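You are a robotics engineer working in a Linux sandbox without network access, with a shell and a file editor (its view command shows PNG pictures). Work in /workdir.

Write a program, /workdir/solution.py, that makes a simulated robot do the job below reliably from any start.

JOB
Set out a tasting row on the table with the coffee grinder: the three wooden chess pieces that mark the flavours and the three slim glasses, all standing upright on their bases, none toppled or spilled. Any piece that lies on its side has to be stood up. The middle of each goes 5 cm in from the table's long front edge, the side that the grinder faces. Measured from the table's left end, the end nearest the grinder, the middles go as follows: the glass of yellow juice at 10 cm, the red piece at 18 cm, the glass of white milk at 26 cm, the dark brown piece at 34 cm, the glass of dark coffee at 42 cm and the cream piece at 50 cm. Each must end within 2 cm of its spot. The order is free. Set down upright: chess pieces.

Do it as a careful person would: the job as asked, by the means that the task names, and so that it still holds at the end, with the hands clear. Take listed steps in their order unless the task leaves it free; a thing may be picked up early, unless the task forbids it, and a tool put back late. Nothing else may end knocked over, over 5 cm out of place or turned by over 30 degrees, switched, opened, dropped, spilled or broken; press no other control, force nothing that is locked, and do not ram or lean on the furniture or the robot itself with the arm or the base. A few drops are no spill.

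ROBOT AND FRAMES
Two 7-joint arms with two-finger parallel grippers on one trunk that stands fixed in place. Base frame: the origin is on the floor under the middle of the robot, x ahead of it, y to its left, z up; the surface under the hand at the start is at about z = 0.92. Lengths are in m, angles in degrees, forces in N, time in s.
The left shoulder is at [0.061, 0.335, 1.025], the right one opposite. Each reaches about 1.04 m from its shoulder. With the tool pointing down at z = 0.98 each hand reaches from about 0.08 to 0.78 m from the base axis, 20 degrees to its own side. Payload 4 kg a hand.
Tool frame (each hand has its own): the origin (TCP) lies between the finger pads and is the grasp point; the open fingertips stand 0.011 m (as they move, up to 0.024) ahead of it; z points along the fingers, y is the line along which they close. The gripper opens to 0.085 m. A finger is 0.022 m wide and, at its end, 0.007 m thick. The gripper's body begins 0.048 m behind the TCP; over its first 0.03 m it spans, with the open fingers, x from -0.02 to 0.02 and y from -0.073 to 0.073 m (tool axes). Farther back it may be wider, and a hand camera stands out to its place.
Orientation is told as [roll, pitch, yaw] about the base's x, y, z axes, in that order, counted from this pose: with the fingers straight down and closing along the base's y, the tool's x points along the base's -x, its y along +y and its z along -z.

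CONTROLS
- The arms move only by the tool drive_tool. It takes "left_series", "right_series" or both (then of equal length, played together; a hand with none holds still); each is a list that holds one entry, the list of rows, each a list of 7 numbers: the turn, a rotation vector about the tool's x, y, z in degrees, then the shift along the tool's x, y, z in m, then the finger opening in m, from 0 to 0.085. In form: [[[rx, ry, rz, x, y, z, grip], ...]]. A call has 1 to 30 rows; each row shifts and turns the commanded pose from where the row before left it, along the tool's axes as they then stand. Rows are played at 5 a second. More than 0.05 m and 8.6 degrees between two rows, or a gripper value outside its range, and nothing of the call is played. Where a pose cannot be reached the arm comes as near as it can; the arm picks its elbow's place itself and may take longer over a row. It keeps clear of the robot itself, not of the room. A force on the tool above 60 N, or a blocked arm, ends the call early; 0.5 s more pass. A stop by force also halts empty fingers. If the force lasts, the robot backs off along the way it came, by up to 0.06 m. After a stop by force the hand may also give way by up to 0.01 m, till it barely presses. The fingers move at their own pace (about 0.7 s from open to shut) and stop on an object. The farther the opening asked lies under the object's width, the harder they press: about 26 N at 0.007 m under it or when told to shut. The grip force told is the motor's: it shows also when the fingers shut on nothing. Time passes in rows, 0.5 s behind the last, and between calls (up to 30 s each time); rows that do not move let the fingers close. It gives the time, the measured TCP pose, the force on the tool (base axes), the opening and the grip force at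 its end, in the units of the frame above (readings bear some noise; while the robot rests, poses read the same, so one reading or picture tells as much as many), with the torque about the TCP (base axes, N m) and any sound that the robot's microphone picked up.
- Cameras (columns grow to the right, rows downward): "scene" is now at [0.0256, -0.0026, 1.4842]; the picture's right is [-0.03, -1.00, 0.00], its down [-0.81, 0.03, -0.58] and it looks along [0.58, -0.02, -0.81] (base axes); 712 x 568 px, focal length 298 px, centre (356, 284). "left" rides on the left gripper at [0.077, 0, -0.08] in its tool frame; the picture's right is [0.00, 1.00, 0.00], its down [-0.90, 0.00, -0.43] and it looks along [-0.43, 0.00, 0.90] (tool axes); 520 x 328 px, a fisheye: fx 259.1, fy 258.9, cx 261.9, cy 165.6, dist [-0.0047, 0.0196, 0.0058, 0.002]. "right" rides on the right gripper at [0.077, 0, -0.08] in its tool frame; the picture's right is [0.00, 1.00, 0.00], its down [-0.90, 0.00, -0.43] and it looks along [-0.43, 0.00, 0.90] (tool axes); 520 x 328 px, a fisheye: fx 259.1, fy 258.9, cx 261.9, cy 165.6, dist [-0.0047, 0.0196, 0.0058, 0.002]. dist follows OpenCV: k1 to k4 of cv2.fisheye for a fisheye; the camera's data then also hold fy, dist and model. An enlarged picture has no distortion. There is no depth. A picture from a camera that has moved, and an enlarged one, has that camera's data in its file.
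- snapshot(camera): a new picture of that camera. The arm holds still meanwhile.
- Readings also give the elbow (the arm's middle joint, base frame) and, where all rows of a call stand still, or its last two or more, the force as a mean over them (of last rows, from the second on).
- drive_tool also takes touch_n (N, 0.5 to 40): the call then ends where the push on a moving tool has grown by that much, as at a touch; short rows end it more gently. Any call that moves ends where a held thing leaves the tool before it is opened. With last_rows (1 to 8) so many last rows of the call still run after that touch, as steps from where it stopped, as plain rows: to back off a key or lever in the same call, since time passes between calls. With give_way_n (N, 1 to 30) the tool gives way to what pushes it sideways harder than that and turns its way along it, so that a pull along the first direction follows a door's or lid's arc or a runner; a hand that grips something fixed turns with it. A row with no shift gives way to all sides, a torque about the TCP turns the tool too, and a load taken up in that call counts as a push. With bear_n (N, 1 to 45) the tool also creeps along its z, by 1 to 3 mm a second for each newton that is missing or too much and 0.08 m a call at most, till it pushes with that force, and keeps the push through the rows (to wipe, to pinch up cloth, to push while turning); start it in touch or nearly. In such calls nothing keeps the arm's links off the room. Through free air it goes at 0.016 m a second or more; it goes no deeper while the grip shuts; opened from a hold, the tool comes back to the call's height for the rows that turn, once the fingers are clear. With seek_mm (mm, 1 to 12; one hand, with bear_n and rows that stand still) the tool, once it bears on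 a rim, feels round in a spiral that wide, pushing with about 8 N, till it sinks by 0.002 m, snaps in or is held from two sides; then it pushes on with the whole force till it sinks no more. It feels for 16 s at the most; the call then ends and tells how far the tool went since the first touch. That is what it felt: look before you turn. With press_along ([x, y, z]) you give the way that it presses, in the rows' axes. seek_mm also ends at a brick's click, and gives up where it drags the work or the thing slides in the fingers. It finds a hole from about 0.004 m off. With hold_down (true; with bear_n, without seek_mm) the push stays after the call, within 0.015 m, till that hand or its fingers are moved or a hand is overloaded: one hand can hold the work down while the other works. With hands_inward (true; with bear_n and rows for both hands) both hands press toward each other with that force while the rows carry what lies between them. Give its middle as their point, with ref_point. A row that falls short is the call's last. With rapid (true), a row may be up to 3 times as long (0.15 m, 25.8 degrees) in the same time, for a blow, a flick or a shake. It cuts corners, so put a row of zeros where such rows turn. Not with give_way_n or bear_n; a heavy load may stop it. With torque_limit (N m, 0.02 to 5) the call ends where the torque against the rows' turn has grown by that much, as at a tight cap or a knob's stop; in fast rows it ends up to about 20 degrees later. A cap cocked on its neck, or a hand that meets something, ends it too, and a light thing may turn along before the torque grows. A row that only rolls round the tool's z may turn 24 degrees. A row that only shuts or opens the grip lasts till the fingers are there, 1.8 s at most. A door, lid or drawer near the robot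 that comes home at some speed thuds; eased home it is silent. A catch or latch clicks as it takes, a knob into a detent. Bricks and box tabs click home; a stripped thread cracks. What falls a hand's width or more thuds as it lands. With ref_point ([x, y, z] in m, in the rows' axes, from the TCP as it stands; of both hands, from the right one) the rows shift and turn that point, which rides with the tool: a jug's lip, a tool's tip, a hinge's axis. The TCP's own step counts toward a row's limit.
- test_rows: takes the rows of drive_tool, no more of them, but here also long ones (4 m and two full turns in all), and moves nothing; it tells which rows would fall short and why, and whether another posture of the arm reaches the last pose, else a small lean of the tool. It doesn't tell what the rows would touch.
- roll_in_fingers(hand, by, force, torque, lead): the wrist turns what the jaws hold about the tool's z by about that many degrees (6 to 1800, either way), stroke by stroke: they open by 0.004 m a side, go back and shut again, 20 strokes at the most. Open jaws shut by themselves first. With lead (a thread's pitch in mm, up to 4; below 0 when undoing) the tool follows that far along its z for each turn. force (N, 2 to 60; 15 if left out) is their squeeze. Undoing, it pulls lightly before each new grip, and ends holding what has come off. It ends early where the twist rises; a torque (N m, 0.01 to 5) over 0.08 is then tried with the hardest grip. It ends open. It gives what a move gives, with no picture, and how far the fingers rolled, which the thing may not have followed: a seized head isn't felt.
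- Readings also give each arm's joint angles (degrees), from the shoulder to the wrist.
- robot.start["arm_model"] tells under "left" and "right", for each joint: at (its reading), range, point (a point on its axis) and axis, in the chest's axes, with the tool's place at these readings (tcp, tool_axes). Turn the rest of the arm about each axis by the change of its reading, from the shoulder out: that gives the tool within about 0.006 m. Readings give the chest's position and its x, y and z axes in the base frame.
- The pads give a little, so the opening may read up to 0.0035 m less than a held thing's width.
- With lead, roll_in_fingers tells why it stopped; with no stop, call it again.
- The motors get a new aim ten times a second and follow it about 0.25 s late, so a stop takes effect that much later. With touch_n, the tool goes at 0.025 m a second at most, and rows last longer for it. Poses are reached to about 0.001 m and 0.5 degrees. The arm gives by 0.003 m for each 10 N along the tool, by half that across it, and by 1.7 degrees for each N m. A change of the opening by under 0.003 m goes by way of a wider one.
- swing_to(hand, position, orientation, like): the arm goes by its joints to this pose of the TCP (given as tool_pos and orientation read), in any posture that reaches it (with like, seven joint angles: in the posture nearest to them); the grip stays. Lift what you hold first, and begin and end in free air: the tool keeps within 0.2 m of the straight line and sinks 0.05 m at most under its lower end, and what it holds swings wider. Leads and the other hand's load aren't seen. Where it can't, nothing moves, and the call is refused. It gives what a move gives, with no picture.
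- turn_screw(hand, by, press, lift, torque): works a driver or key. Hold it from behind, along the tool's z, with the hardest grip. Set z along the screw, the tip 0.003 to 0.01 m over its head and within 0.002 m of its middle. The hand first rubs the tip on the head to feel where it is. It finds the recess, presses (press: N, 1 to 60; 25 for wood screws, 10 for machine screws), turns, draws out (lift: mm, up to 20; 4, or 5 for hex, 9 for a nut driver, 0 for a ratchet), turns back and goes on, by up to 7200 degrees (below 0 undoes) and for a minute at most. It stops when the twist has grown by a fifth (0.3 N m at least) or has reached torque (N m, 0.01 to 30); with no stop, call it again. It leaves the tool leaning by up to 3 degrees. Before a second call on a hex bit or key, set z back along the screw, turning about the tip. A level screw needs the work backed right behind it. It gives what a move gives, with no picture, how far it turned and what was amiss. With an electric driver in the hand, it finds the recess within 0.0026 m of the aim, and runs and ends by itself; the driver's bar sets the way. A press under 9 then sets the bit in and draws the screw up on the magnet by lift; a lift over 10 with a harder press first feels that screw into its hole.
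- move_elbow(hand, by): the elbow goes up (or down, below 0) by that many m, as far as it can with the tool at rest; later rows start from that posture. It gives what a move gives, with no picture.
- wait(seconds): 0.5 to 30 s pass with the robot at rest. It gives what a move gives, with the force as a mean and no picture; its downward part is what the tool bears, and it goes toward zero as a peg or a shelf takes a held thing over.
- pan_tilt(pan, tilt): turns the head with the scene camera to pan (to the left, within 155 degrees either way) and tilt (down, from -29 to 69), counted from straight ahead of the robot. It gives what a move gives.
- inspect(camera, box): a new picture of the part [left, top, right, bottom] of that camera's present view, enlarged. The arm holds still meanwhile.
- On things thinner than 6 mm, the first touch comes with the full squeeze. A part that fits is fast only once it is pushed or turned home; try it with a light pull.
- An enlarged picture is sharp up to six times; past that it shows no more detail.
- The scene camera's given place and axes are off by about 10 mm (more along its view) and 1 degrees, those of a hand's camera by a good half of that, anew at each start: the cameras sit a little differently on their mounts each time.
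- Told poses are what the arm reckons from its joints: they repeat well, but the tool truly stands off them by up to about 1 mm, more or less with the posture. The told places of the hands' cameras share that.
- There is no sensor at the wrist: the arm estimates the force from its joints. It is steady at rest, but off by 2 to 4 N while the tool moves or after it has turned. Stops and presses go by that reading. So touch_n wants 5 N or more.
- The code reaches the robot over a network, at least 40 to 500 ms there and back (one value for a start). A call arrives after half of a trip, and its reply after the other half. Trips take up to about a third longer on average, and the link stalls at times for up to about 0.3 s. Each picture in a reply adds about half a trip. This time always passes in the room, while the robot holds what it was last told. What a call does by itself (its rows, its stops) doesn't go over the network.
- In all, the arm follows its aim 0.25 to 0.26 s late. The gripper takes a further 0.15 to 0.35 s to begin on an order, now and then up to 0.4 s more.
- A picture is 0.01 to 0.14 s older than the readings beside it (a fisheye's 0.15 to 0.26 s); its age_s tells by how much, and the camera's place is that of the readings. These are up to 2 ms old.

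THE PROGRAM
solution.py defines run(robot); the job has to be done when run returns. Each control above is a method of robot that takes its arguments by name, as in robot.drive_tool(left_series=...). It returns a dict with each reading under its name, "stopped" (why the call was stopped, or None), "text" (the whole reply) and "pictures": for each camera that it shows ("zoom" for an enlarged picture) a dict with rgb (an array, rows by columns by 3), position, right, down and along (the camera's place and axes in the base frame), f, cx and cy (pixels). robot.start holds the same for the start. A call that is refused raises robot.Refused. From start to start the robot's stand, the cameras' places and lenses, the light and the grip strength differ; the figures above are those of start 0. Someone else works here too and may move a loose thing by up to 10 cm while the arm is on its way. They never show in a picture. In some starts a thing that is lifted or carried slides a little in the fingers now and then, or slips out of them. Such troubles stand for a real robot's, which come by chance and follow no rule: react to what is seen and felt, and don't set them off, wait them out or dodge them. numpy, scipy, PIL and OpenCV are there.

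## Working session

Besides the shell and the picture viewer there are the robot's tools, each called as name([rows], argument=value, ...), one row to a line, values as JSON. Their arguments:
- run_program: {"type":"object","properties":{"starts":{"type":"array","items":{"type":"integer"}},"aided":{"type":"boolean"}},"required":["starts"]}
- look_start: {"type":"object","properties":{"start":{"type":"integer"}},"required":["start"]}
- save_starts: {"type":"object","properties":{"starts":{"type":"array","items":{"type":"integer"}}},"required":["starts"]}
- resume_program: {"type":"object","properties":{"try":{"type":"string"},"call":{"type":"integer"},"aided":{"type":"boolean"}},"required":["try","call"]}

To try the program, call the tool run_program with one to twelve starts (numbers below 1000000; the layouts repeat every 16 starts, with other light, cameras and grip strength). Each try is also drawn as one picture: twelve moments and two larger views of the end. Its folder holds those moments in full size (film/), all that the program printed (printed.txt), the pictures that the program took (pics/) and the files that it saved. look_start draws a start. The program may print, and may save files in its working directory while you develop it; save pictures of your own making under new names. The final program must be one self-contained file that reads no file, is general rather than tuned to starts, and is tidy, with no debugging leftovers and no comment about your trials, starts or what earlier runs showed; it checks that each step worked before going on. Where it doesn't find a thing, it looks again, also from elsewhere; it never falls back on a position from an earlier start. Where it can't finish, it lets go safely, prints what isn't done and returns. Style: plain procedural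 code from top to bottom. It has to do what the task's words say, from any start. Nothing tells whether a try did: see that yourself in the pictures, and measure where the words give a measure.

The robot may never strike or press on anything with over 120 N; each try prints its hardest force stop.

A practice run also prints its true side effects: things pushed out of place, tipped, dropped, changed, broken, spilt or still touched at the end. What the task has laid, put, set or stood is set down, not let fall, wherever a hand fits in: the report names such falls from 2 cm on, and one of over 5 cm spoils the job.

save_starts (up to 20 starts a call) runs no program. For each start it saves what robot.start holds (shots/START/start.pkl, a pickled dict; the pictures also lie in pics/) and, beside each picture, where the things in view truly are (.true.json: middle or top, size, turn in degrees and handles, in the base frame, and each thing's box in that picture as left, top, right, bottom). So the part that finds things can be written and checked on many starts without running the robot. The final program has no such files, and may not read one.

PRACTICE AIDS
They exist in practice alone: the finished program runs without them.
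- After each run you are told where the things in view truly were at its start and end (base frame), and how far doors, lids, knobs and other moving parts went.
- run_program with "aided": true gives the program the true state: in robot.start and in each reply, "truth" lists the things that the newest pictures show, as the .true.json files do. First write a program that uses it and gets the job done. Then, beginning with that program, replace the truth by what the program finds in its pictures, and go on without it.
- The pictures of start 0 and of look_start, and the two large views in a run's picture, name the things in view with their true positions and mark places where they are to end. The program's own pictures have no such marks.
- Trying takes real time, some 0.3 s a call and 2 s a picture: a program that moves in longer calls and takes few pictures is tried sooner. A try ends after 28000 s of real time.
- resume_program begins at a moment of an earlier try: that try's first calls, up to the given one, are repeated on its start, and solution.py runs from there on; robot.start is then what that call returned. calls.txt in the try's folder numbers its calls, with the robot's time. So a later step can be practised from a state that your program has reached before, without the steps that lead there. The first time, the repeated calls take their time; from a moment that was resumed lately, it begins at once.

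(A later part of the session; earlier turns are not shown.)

View /workdir/dev/o.png

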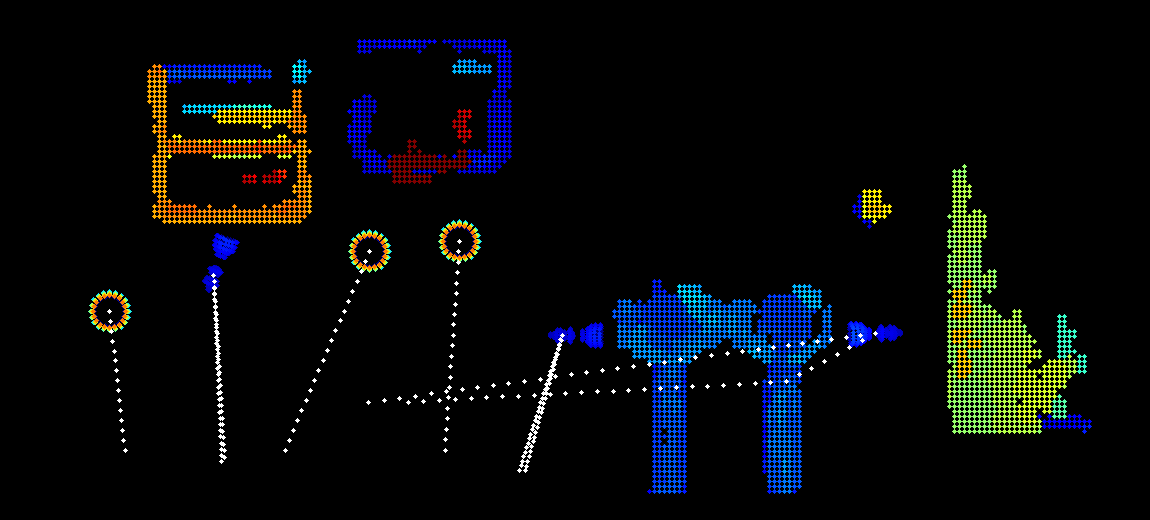

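```bash
cd /workdir && cat src/a_head.py && cat src/b_see.py
```

```text
"""Sets out a tasting row of three glasses and three upright chess pieces.

The hand cameras measure the table and what stands on it, and the head camera
keeps track of the six things. Each is looked at closely, carried low to its
spot and set down by touch. A lying piece is taken by its collar and turned
upright; if the hand has no room for that, it is first laid in the open.

A thing's pose is (foot, axis): the middle of its base, and the way to its top.
A hand's pose is [x, y, z, heading, pitch]: the heading points to the camera's
side of the hand, and the pitch raises the fingers from straight down that way.
"""
from itertools import combinations, product
from types import SimpleNamespace

import cv2
import numpy as np
from scipy import ndimage
from scipy.optimize import least_squares, minimize
from scipy.spatial import cKDTree
from scipy.spatial.transform import Rotation

UP = np.array([0.0, 0.0, 1.0])
TABLE_Z = 0.92
WORK_LENGTH, WORK_DEPTH = 0.96, 0.46  # the stretch of the table up to the espresso machine

ROW_DEPTH = 0.05
ROW = {"red": 0.18, "cream": 0.50, "dark": 0.34, "juice": 0.10, "milk": 0.26, "coffee": 0.42}
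PIECES = ("red", "cream", "dark")
GLASSES = ("juice", "milk", "coffee")
ROW_SHIFT = -0.005  # the row is aimed a little toward the left end, well within its 2 cm
TOLERANCE = 0.011

# Outlines as (height, radius); of a glass it is the drink that shows.
STEM = [(0, 10.8), (5, 11), (9.5, 10), (13, 7.3), (18, 4.6)]
BISHOP = np.array(STEM + [(28, 3.3), (30.5, 6.8), (36, 3.8), (40, 6.1), (43.5, 5.7), (47, 2.2), (50, 1.5)]) / 1000
QUEEN = np.array(STEM + [(31, 3.3), (33.5, 6.8), (37, 4), (43, 5.7), (47, 7), (51, 2.3), (54, 1.5)]) / 1000
DRINK = np.array([(11, 15), (20, 17.5), (30, 18.3), (41, 18)]) / 1000
GLASS = np.array([(0, 15), (15, 18), (30, 19.5), (45, 19.5), (60, 19), (75, 18), (88, 17), (98, 16)]) / 1000
OUTLINE = {"red": QUEEN, "cream": BISHOP, "dark": BISHOP, "juice": DRINK, "milk": DRINK, "coffee": DRINK}
COLLAR = 0.031
LYING_RISE, LYING_HEIGHT = -5, 0.0085  # of a lying piece's axis and middle

# Ranges of log brightness, saturation and hue (degrees), relative to the table top's colour.
COLOUR = {
    "red": ((-9, 9), (0.55, 9), (-28, 0)),
    "cream": ((-0.7, 9), (0.13, 0.55), (41, 62)),
    "dark": ((-9, -0.1), (0.13, 0.85), (-6, 20)),
    "juice": ((-0.5, 9), (0.18, 9), (60, 85)),
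    "milk": ((0.2, 1.2), (0.04, 0.13), (28, 80)),
    "coffee": ((-9, -0.2), (0.04, 0.7), (-70, 8)),
    "edge band": ((-1.2, 9), (0.25, 9), (25, 65)),
}

SIDE = {"left": 1, "right": -1}
SHOULDER = np.array([0.061, 0.335, 1.025])
UPPER_ARM, FOREARM, HAND_LENGTH = 0.42, 0.314, 0.31
WIDE_OPEN = 0.085
CARRY_HEIGHT = 0.012
HOVER_Z = TABLE_Z + 0.16


class Trouble(Exception):
    """A step did not work out."""


# ---------------------------------------------------------------- pictures

def direction(heading, rise=0.0):
    heading, rise = np.radians(heading), np.radians(rise)
    return np.array([np.cos(rise) * np.cos(heading), np.cos(rise) * np.sin(heading), np.sin(rise)])


def heading_of(vector):
    return np.degrees(np.arctan2(vector[1], vector[0]))


def rise_of(axis):
    return np.degrees(np.arcsin(np.clip(axis[2], -1, 1)))


def upright(pose):
    return pose[1][2] > 0.9


def grid(*ticks):
    return np.stack(np.meshgrid(*ticks, indexing="ij"), -1).reshape(-1, len(ticks))


def rings(outline, foot, axis, count=20):
    """Points on a turned shape, one ring for each entry of its outline."""
    across = np.linalg.svd(axis[None])[2][1:]
    angles = np.linspace(0, 2 * np.pi, count, endpoint=False)
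    circle = np.column_stack([np.cos(angles), np.sin(angles)]) @ across
    return foot + outline[:, :1, None] * axis + outline[:, 1:, None] * circle


def pinhole_view(picture):
    rgb, f = picture["rgb"], picture["f"]
    lens = np.array([[f, 0, picture["cx"]], [0, picture.get("fy", f), picture["cy"]], [0, 0, 1]])
    if "dist" in picture:
        plain = np.array([[f, 0, 340], [0, f, 210], [0, 0, 1]])
        rgb = cv2.fisheye.undistortImage(rgb, lens, np.array(picture["dist"], float),
                                         Knew=plain, new_size=(680, 420))
        lens = plain
    axes = np.column_stack([picture["right"], picture["down"], picture["along"]])
    return SimpleNamespace(rgb=rgb.astype(np.float32), lens=lens, axes=axes,
                           at=np.array(picture["position"], float), white=None, masks={})


def project(view, points):
    local = (points - view.at) @ view.axes @ view.lens.T
    return local[..., :2] / np.maximum(local[..., 2:], 1e-3)


def on_level(view, pixels, z):
    rays = np.insert(np.asarray(pixels, float), 2, 1, axis=-1) @ (view.axes @ np.linalg.inv(view.lens)).T
    return view.at + rays * ((z - view.at[2]) / rays[..., 2])[..., None]


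def in_view(view, points, border=0):
    pixels = project(view, points)
    return np.all((pixels > border) & (pixels < np.array(view.rgb.shape[1::-1]) - 1 - border), axis=-1)


def pixels_per_metre(view, point):
    return view.lens[0, 0] / max((point - view.at) @ view.axes[:, 2], 0.05)


def sample(image, pixels):
    return ndimage.map_coordinates(image, [pixels[..., 1], pixels[..., 0]], order=1)


def table_colour(views, points):
    """The median colour at points of the table top."""
    pixels = [project(view, points[in_view(view, points)]).astype(int) for view in views]
    return np.median(np.vstack([view.rgb[p[:, 1], p[:, 0]] for view, p in zip(views, pixels)]), axis=0)


def tones(view, blur):
    """Log brightness, saturation and hue of each pixel, relative to the table top's colour."""
    logs = np.log(cv2.GaussianBlur(view.rgb, (0, 0), blur) / view.white + 0.04)
    reddish, yellowish = logs[..., 0] - logs[..., 1], logs[..., 1] - logs[..., 2]
    return logs.mean(2), np.hypot(reddish, yellowish), np.degrees(np.arctan2(yellowish, reddish))


def likeness(view, name):
    """How well each pixel fits a colour, from 0 to 1."""
    if name not in view.masks:
        per_mm = view.lens[0, 0] * abs(view.axes[2, 2]) / (view.at[2] - TABLE_Z) / 1000
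        blur = max(0.8, (1.8 if name in GLASSES else 1.0) * min(per_mm, 1.5))
        features = tones(view, blur)
        fit = 1.0
        for value, (low, high), soft in zip(features, COLOUR[name], (0.2, 0.4 * COLOUR[name][1][0], 6)):
            fit = fit * np.clip(np.minimum(value - low, high - value) / soft + 0.5, 0, 1)
        fit = ndimage.grey_closing(fit, 2 * int(blur) + 3)
        if name in ("cream", "dark", "coffee"):  # mirror images in brushed steel have no crisp edges
            steps = ndimage.maximum_filter(ndimage.morphological_gradient(features[0], 3), int(20 * per_mm) + 1)
            fit *= np.clip(steps / 0.12 - 1, 0, 1)
        view.masks[name] = fit.astype(np.float32)
    return view.masks[name]


def silhouette(view, outline, pose, origin, size):
    """A turned shape as it would show in a square window of the picture."""
    fine = 3 if size < 150 else 1
    pixels = (project(view, rings(outline, *pose)) - origin + 0.5) * fine - 0.5
    pixels = np.round(np.clip(pixels, -5000, 5000) * 16).astype(np.int32)
    mask = np.zeros((size * fine, size * fine), np.uint8)
    for pair in np.hstack([pixels[:-1], pixels[1:]]):
        cv2.fillConvexPoly(mask, cv2.convexHull(pair), 1, shift=4)
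    return cv2.resize(mask.astype(np.float32), (size, size), interpolation=cv2.INTER_AREA)


def window(image, origin, size):
    return cv2.warpAffine(image, np.float32([[1, 0, -origin[0]], [0, 1, -origin[1]]]), (size, size))


def halo(mask, width):
    return cv2.dilate(mask, np.ones((2 * int(width) + 1,) * 2, np.uint8)) - mask


def middle(name, pose):
    return pose[0] + pose[1] * OUTLINE[name][[0, -1], 0].mean()


def under(name, pose):
    return np.r_[middle(name, pose)[:2], TABLE_Z]


def resting_poses(name, place):
    """The ways in which the thing can rest on the table at that place."""
    poses = [(place, UP)]
    if name in PIECES:
        for heading in range(0, 360, 15):
            axis = direction(heading, LYING_RISE)
            poses.append((place + UP * LYING_HEIGHT - axis * OUTLINE[name][-1, 0] / 2, axis))
    return poses


def search(view, name, place):
    """The best overlap of colour and outline within 4 cm of a place on the table, and its pose."""
    best = 0.0, (place, UP)
    if not in_view(view, place, -30):
        return best
    poses = resting_poses(name, place)
    centre = middle(name, poses[-1])
    scale = pixels_per_metre(view, centre)
    size, reach = int(0.11 * scale), int(0.04 * scale)
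    origin = np.round(project(view, centre)) - size // 2
    patch = window(likeness(view, name), origin - reach, size + 2 * reach)
    if patch.sum() < (0.011 * scale) ** 2:
        return best
    for foot, axis in poses:
        mask = silhouette(view, OUTLINE[name], (foot, axis), origin, size)
        border = halo(mask, (0.014 if name in GLASSES else 0.008) * scale)
        if name in GLASSES:  # a drink's surface may mirror the lights, so it counts for less
            mask -= 0.7 * silhouette(view, DRINK[[-1, -1]], (foot, axis), origin, size)
        inside, around = (cv2.matchTemplate(patch, part, cv2.TM_CCORR) for part in (mask, border))
        _, score, _, peak = cv2.minMaxLoc(inside / (mask.sum() + around + 1))
        if score > best[0]:
            moved = on_level(view, project(view, centre) + peak - reach, centre[2])
            best = score, (foot + moved - centre, axis)
    return best


def refine(views, name, pose_of, spread, hidden=None):
    """Fits the numbers that pose_of turns into a pose; spread is how far each may be off zero."""
    spread = np.array(spread)
    centre = middle(name, pose_of(0 * spread))
    windows = []
    for view in views:
        scale = pixels_per_metre(view, centre)
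        size = int(0.09 * scale)
        origin = np.round(project(view, centre)) - size // 2
        mask = silhouette(view, OUTLINE[name], pose_of(0 * spread), origin, size)
        colour = window(likeness(view, name), origin, size) * (mask + halo(mask, 0.008 * scale))
        shown = 1 if hidden is None else 1 - window(hidden, origin, size)
        windows.append((view, origin, size, colour * shown, shown))

    def overlap(numbers):
        scores = []
        for view, origin, size, colour, shown in windows:
            mask = silhouette(view, OUTLINE[name], pose_of(numbers * spread), origin, size) * shown
            both = (mask * colour).sum()
            scores.append(both / (mask.sum() + colour.sum() - both + 1))
        return np.mean(scores)

    numbers = 0 * spread
    for step in (0.7, -0.3):
        simplex = numbers + step * np.vstack([0 * spread, np.eye(len(spread))])
        numbers = minimize(lambda n: 0.005 * n @ n - overlap(n), numbers, method="Nelder-Mead",
                           options=dict(initial_simplex=simplex, xatol=0.02, fatol=5e-4, maxfev=300)).x
    return overlap(numbers), pose_of(numbers * spread)


def refine_resting(views, name, pose):
    """Two views also tell whether a piece lies raised or propped on something."""
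    foot, axis = pose
    centre = middle(name, pose)
    half = np.linalg.norm(centre - foot)

    def pose_of(numbers):
        x, y, turn, z, rise = np.pad(numbers, (0, 5 - len(numbers)))
        new_axis = direction(heading_of(axis) + turn, rise_of(axis) + rise)
        return centre + [x, y, z] - half * new_axis, new_axis

    free = 2 if upright(pose) else 3 if len(views) == 1 else 5
    return refine(views, name, pose_of, (0.006, 0.006, 12, 0.004, 5)[:free])


def find_rim(view, foot, reach=0.012):
    """How plainly the rim of a glass shows that stands within reach of foot, and the glass's pose."""
    height, radius = GLASS[-1]
    blur = max(0.7, 0.00025 * pixels_per_metre(view, foot + UP * height))
    grey = np.log(cv2.GaussianBlur(view.rgb.mean(2), (0, 0), blur) + 5)
    circles = rings(grid([height], radius + np.array([-0.9, -0.2, 0.8, 2, 3.2, 4.4]) / 1000), np.zeros(3), UP, 32)
    for ticks in (np.arange(-reach, reach, 0.0008), np.arange(-5, 6) * 0.0002):
        feet = foot + grid(ticks, ticks, [0])
        values = sample(grey, project(view, feet[:, None, None] + circles))
        scores = np.tanh(2 * (np.ptp(values[:, :4], axis=1) - np.ptp(values[:, 3:], axis=1))).mean(1)
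        foot = feet[np.argmax(scores)]
    return scores.max(), (foot, UP)


def locate(view, name, place):
    """Like search, but a drink only counts with the rim of its glass above it."""
    score, pose = search(view, name, place)
    if name in GLASSES and score > 0.3:
        rim, pose = find_rim(view, pose[0])
        score *= min(rim / 0.24, 1)
    return score, pose


def finger_mask(view, opening, margin):
    """The part of a hand camera's picture that its own fingers cover."""
    position, axes = view.tool
    tip = 0.024 - 0.013 * (opening / WIDE_OPEN) ** 2 + margin
    inner = opening / 2 - margin
    corners = np.vstack([grid([-0.011, 0.011], [inner, opening / 2 + 0.012], [tip, -0.027]),
                         grid([-0.02, 0.02], [inner + 0.01, 0.09], [-0.025, -0.06])])
    mask = np.zeros(view.rgb.shape[:2], np.float32)
    for mirror in ([1, 1, 1], [1, -1, 1]):
        pixels = project(view, position + (corners * mirror) @ axes.T)
        cv2.fillConvexPoly(mask, cv2.convexHull(np.round(pixels).astype(np.int32)), 1)
    return mask


def mount_offset(views, opening):
    """How far a hand's camera sits from its told place, from the edges of the open finger pads."""
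    grey = np.median([view.rgb.mean(2) for view in views], axis=0)
    grey = cv2.GaussianBlur(np.log(grey + 10), (0, 0), 0.8)
    edges = np.array([  # from, to, and the way from the dark side to the light side, in mm
        [(11, 1.2, -26), (11, 1.2, 9), (0, 1, 0)], [(-9, 0, 11), (9, 0, 11), (0, 0, 1)],
        [(-11, 0, -26), (-11, 0, 9), (0, -1, 0)], [(11, 1.5, -26.5), (11, 7, -26.5), (0, 0, 1)],
        [(11, 7.5, -26), (11, 7.5, -2), (0, -1, 0)]]) / 1000
    points = np.linspace(edges[:, 0], edges[:, 1], 8) + [0, opening / 2, 0]
    position, axes = views[-1].tool
    offset = np.zeros(3)
    for step, gap in ((0.002, 1.5), (0.0003, 0.6)):
        offsets = offset + grid(*[np.arange(-11, 12) * step] * 3)
        scores = 0
        for mirror in ([1, 1, 1], [1, -1, 1]):
            sides = np.stack([points + gap * edges[:, 2], points - gap * edges[:, 2]]) * mirror
            seen = position + (sides.reshape(2, 1, -1, 3) - offsets[:, None]) @ axes.T
            light, dark = sample(grey, project(views[-1], seen))
            scores = scores + np.tanh(3 * (light - dark)).mean(1)
        offset = offsets[np.argmax(scores)]
    return offset


def mount_turn(views):
    """How a hand's camera is turned on its mount, from features that its views share."""
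    sift = cv2.SIFT_create(contrastThreshold=0.015)
    features = []
    for view in views:
        keys, descriptors = sift.detectAndCompute(view.rgb.mean(2).astype(np.uint8), None)
        features.append((np.array([(*key.pt, 1) for key in keys]) @ np.linalg.inv(view.lens).T, descriptors))
    pairs = []
    for i, j in combinations(range(len(views)), 2):
        matches = cv2.BFMatcher().knnMatch(features[i][1], features[j][1], k=2)
        matches = [m for m, second in matches if m.distance < 0.7 * second.distance]
        rays = features[i][0][[m.queryIdx for m in matches]], features[j][0][[m.trainIdx for m in matches]]
        moving = np.linalg.norm(rays[0] - rays[1], axis=1) > 0.04
        pairs.append((views[i], views[j], rays[0][moving], rays[1][moving]))

    def misses(turn):
        turn_matrix = Rotation.from_rotvec(turn).as_matrix()
        angles = [0.1 * turn]
        for first, second, rays, other_rays in pairs:
            normals = np.cross(second.at - first.at, rays @ (first.axes @ turn_matrix).T)
            other_rays = other_rays @ (second.axes @ turn_matrix).T
            angles.append((normals * other_rays).sum(1) / np.linalg.norm(normals, axis=1))
        return np.concatenate(angles)

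    turn = np.zeros(3)
    for scale in (0.006, 0.0015):
        turn = least_squares(misses, turn, loss="cauchy", f_scale=scale, x_scale=0.01).x
    return Rotation.from_rotvec(turn).as_matrix()


def find_table(views, near, reach):
    """The table's front left corner and the heading of its depth, from its wooden edge band."""
    depths, lengths = np.arange(-reach, reach, 0.001), np.arange(-0.8, 0.3, 0.002)
    bands = [likeness(view, "edge band") for view in views]
    best = 0.0, None, None, None
    for heading in np.arange(-12, 12.01, 0.25):
        axes = np.array([direction(heading), direction(heading + 90)])
        points = (near + grid(depths, lengths[::5]) @ axes).reshape(len(depths), -1, 3)
        band = np.mean([sample(b, project(view, points)) for b, view in zip(bands, views)], axis=(0, 2))
        drop = -ndimage.gaussian_filter1d(band, 2, order=1)
        if drop.max() > best[0]:
            best = drop.max(), heading, axes, depths[np.argmax(drop)]
    _, heading, axes, depth = best
    if heading is None:
        return None
    points = (near + grid(depth + np.arange(-0.005, 0.002, 0.001), lengths) @ axes).reshape(-1, len(lengths), 3)
    band = np.max([sample(b, project(view, points)) for b, view in zip(bands, views)], axis=(0, 1))
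    end = np.argmax(np.cumsum(band - 0.4))
    if band[:end].sum() < 100 or end > len(lengths) - 10:
        return None
    across_end = lengths[end] + np.arange(-0.015, 0.025, 0.0005)
    points = near + grid(depth + np.linspace(0.01, 0.1, 30), across_end) @ axes
    view = views[len(views) // 2]
    profile = np.median(sample(view.rgb.mean(2), project(view, points)).reshape(30, -1), axis=0)
    step = np.argmax(np.abs(ndimage.gaussian_filter1d(profile, 3, order=1)))
    return near + np.array([depth, across_end[step]]) @ axes, heading


def shows_bare_table(view, points):
    """For each point, whether the view looks through it onto the plain table top."""
    brightness, saturation, _ = tones(view, 1.2)
    bare = (np.abs(brightness) < 0.35) & (saturation < 0.06) & (ndimage.morphological_gradient(brightness, 5) < 0.12)
    return sample(bare.astype(np.float32), project(view, points)) > 0.5


def stereo_points(views):
    """Points on the edges of whatever rises from the table, by matching views level by level."""
    levels = TABLE_Z + np.r_[-0.9, -0.7, -0.5, -0.35, -0.25, -0.17, -0.11, -0.07, -0.04, -0.02,
                             np.arange(-0.008, 0.23, 0.004)]
    size = views[0].rgb.shape[1::-1]
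    greys = [np.log(view.rgb.mean(2) + 15) for view in views]
    details = [np.tanh(8 * (cv2.GaussianBlur(g, (0, 0), 1) - cv2.GaussianBlur(g, (0, 0), 3))) for g in greys]
    usable = cv2.erode((np.max([v.rgb.max(2) for v in views], axis=0) > 5).astype(np.float32), np.ones((13, 13)))
    usable *= 1 - finger_mask(views[0], WIDE_OPEN, 0.003)
    clouds = []
    for view, detail in zip(views, details):
        others = sorted(range(len(views)), key=lambda i: np.linalg.norm(views[i].at - view.at))[1:6]
        energy = cv2.blur(detail * detail, (7, 7))
        corners = np.float32([[200, 150], [480, 150], [480, 300], [200, 300]])
        best, best_level = np.zeros_like(detail), np.full_like(detail, TABLE_Z)
        for level in levels:
            total, count = 0, 0
            for i in others:
                there = project(views[i], on_level(view, corners, level)).astype(np.float32)
                warp = cv2.getPerspectiveTransform(there, corners)
                other = cv2.warpPerspective(details[i] * usable, warp, size)
                total += 2 * cv2.blur(detail * other, (7, 7)) / (energy + cv2.blur(other * other, (7, 7)) + 0.02)
                count += (other != 0).astype(np.float32)
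            score = total / np.maximum(count, 3)
            best_level[score > best] = level
            best = np.maximum(best, score)
        rows, columns = np.nonzero((best > 0.68) & (np.abs(detail) * usable > 0.2) & (best_level > TABLE_Z + 0.011))
        clouds.append(on_level(view, np.column_stack([columns, rows]), best_level[rows, columns]))
    points = np.vstack(clouds)
    support = sum(cKDTree(cloud).query(points, distance_upper_bound=0.004)[0] < 1 for cloud in clouds)
    points = points[(support >= 3) & (sum(shows_bare_table(view, points) for view in views) < 2)]
    return points[cKDTree(points).query(points, k=[40], distance_upper_bound=0.008)[0][:, 0] < 1]
```

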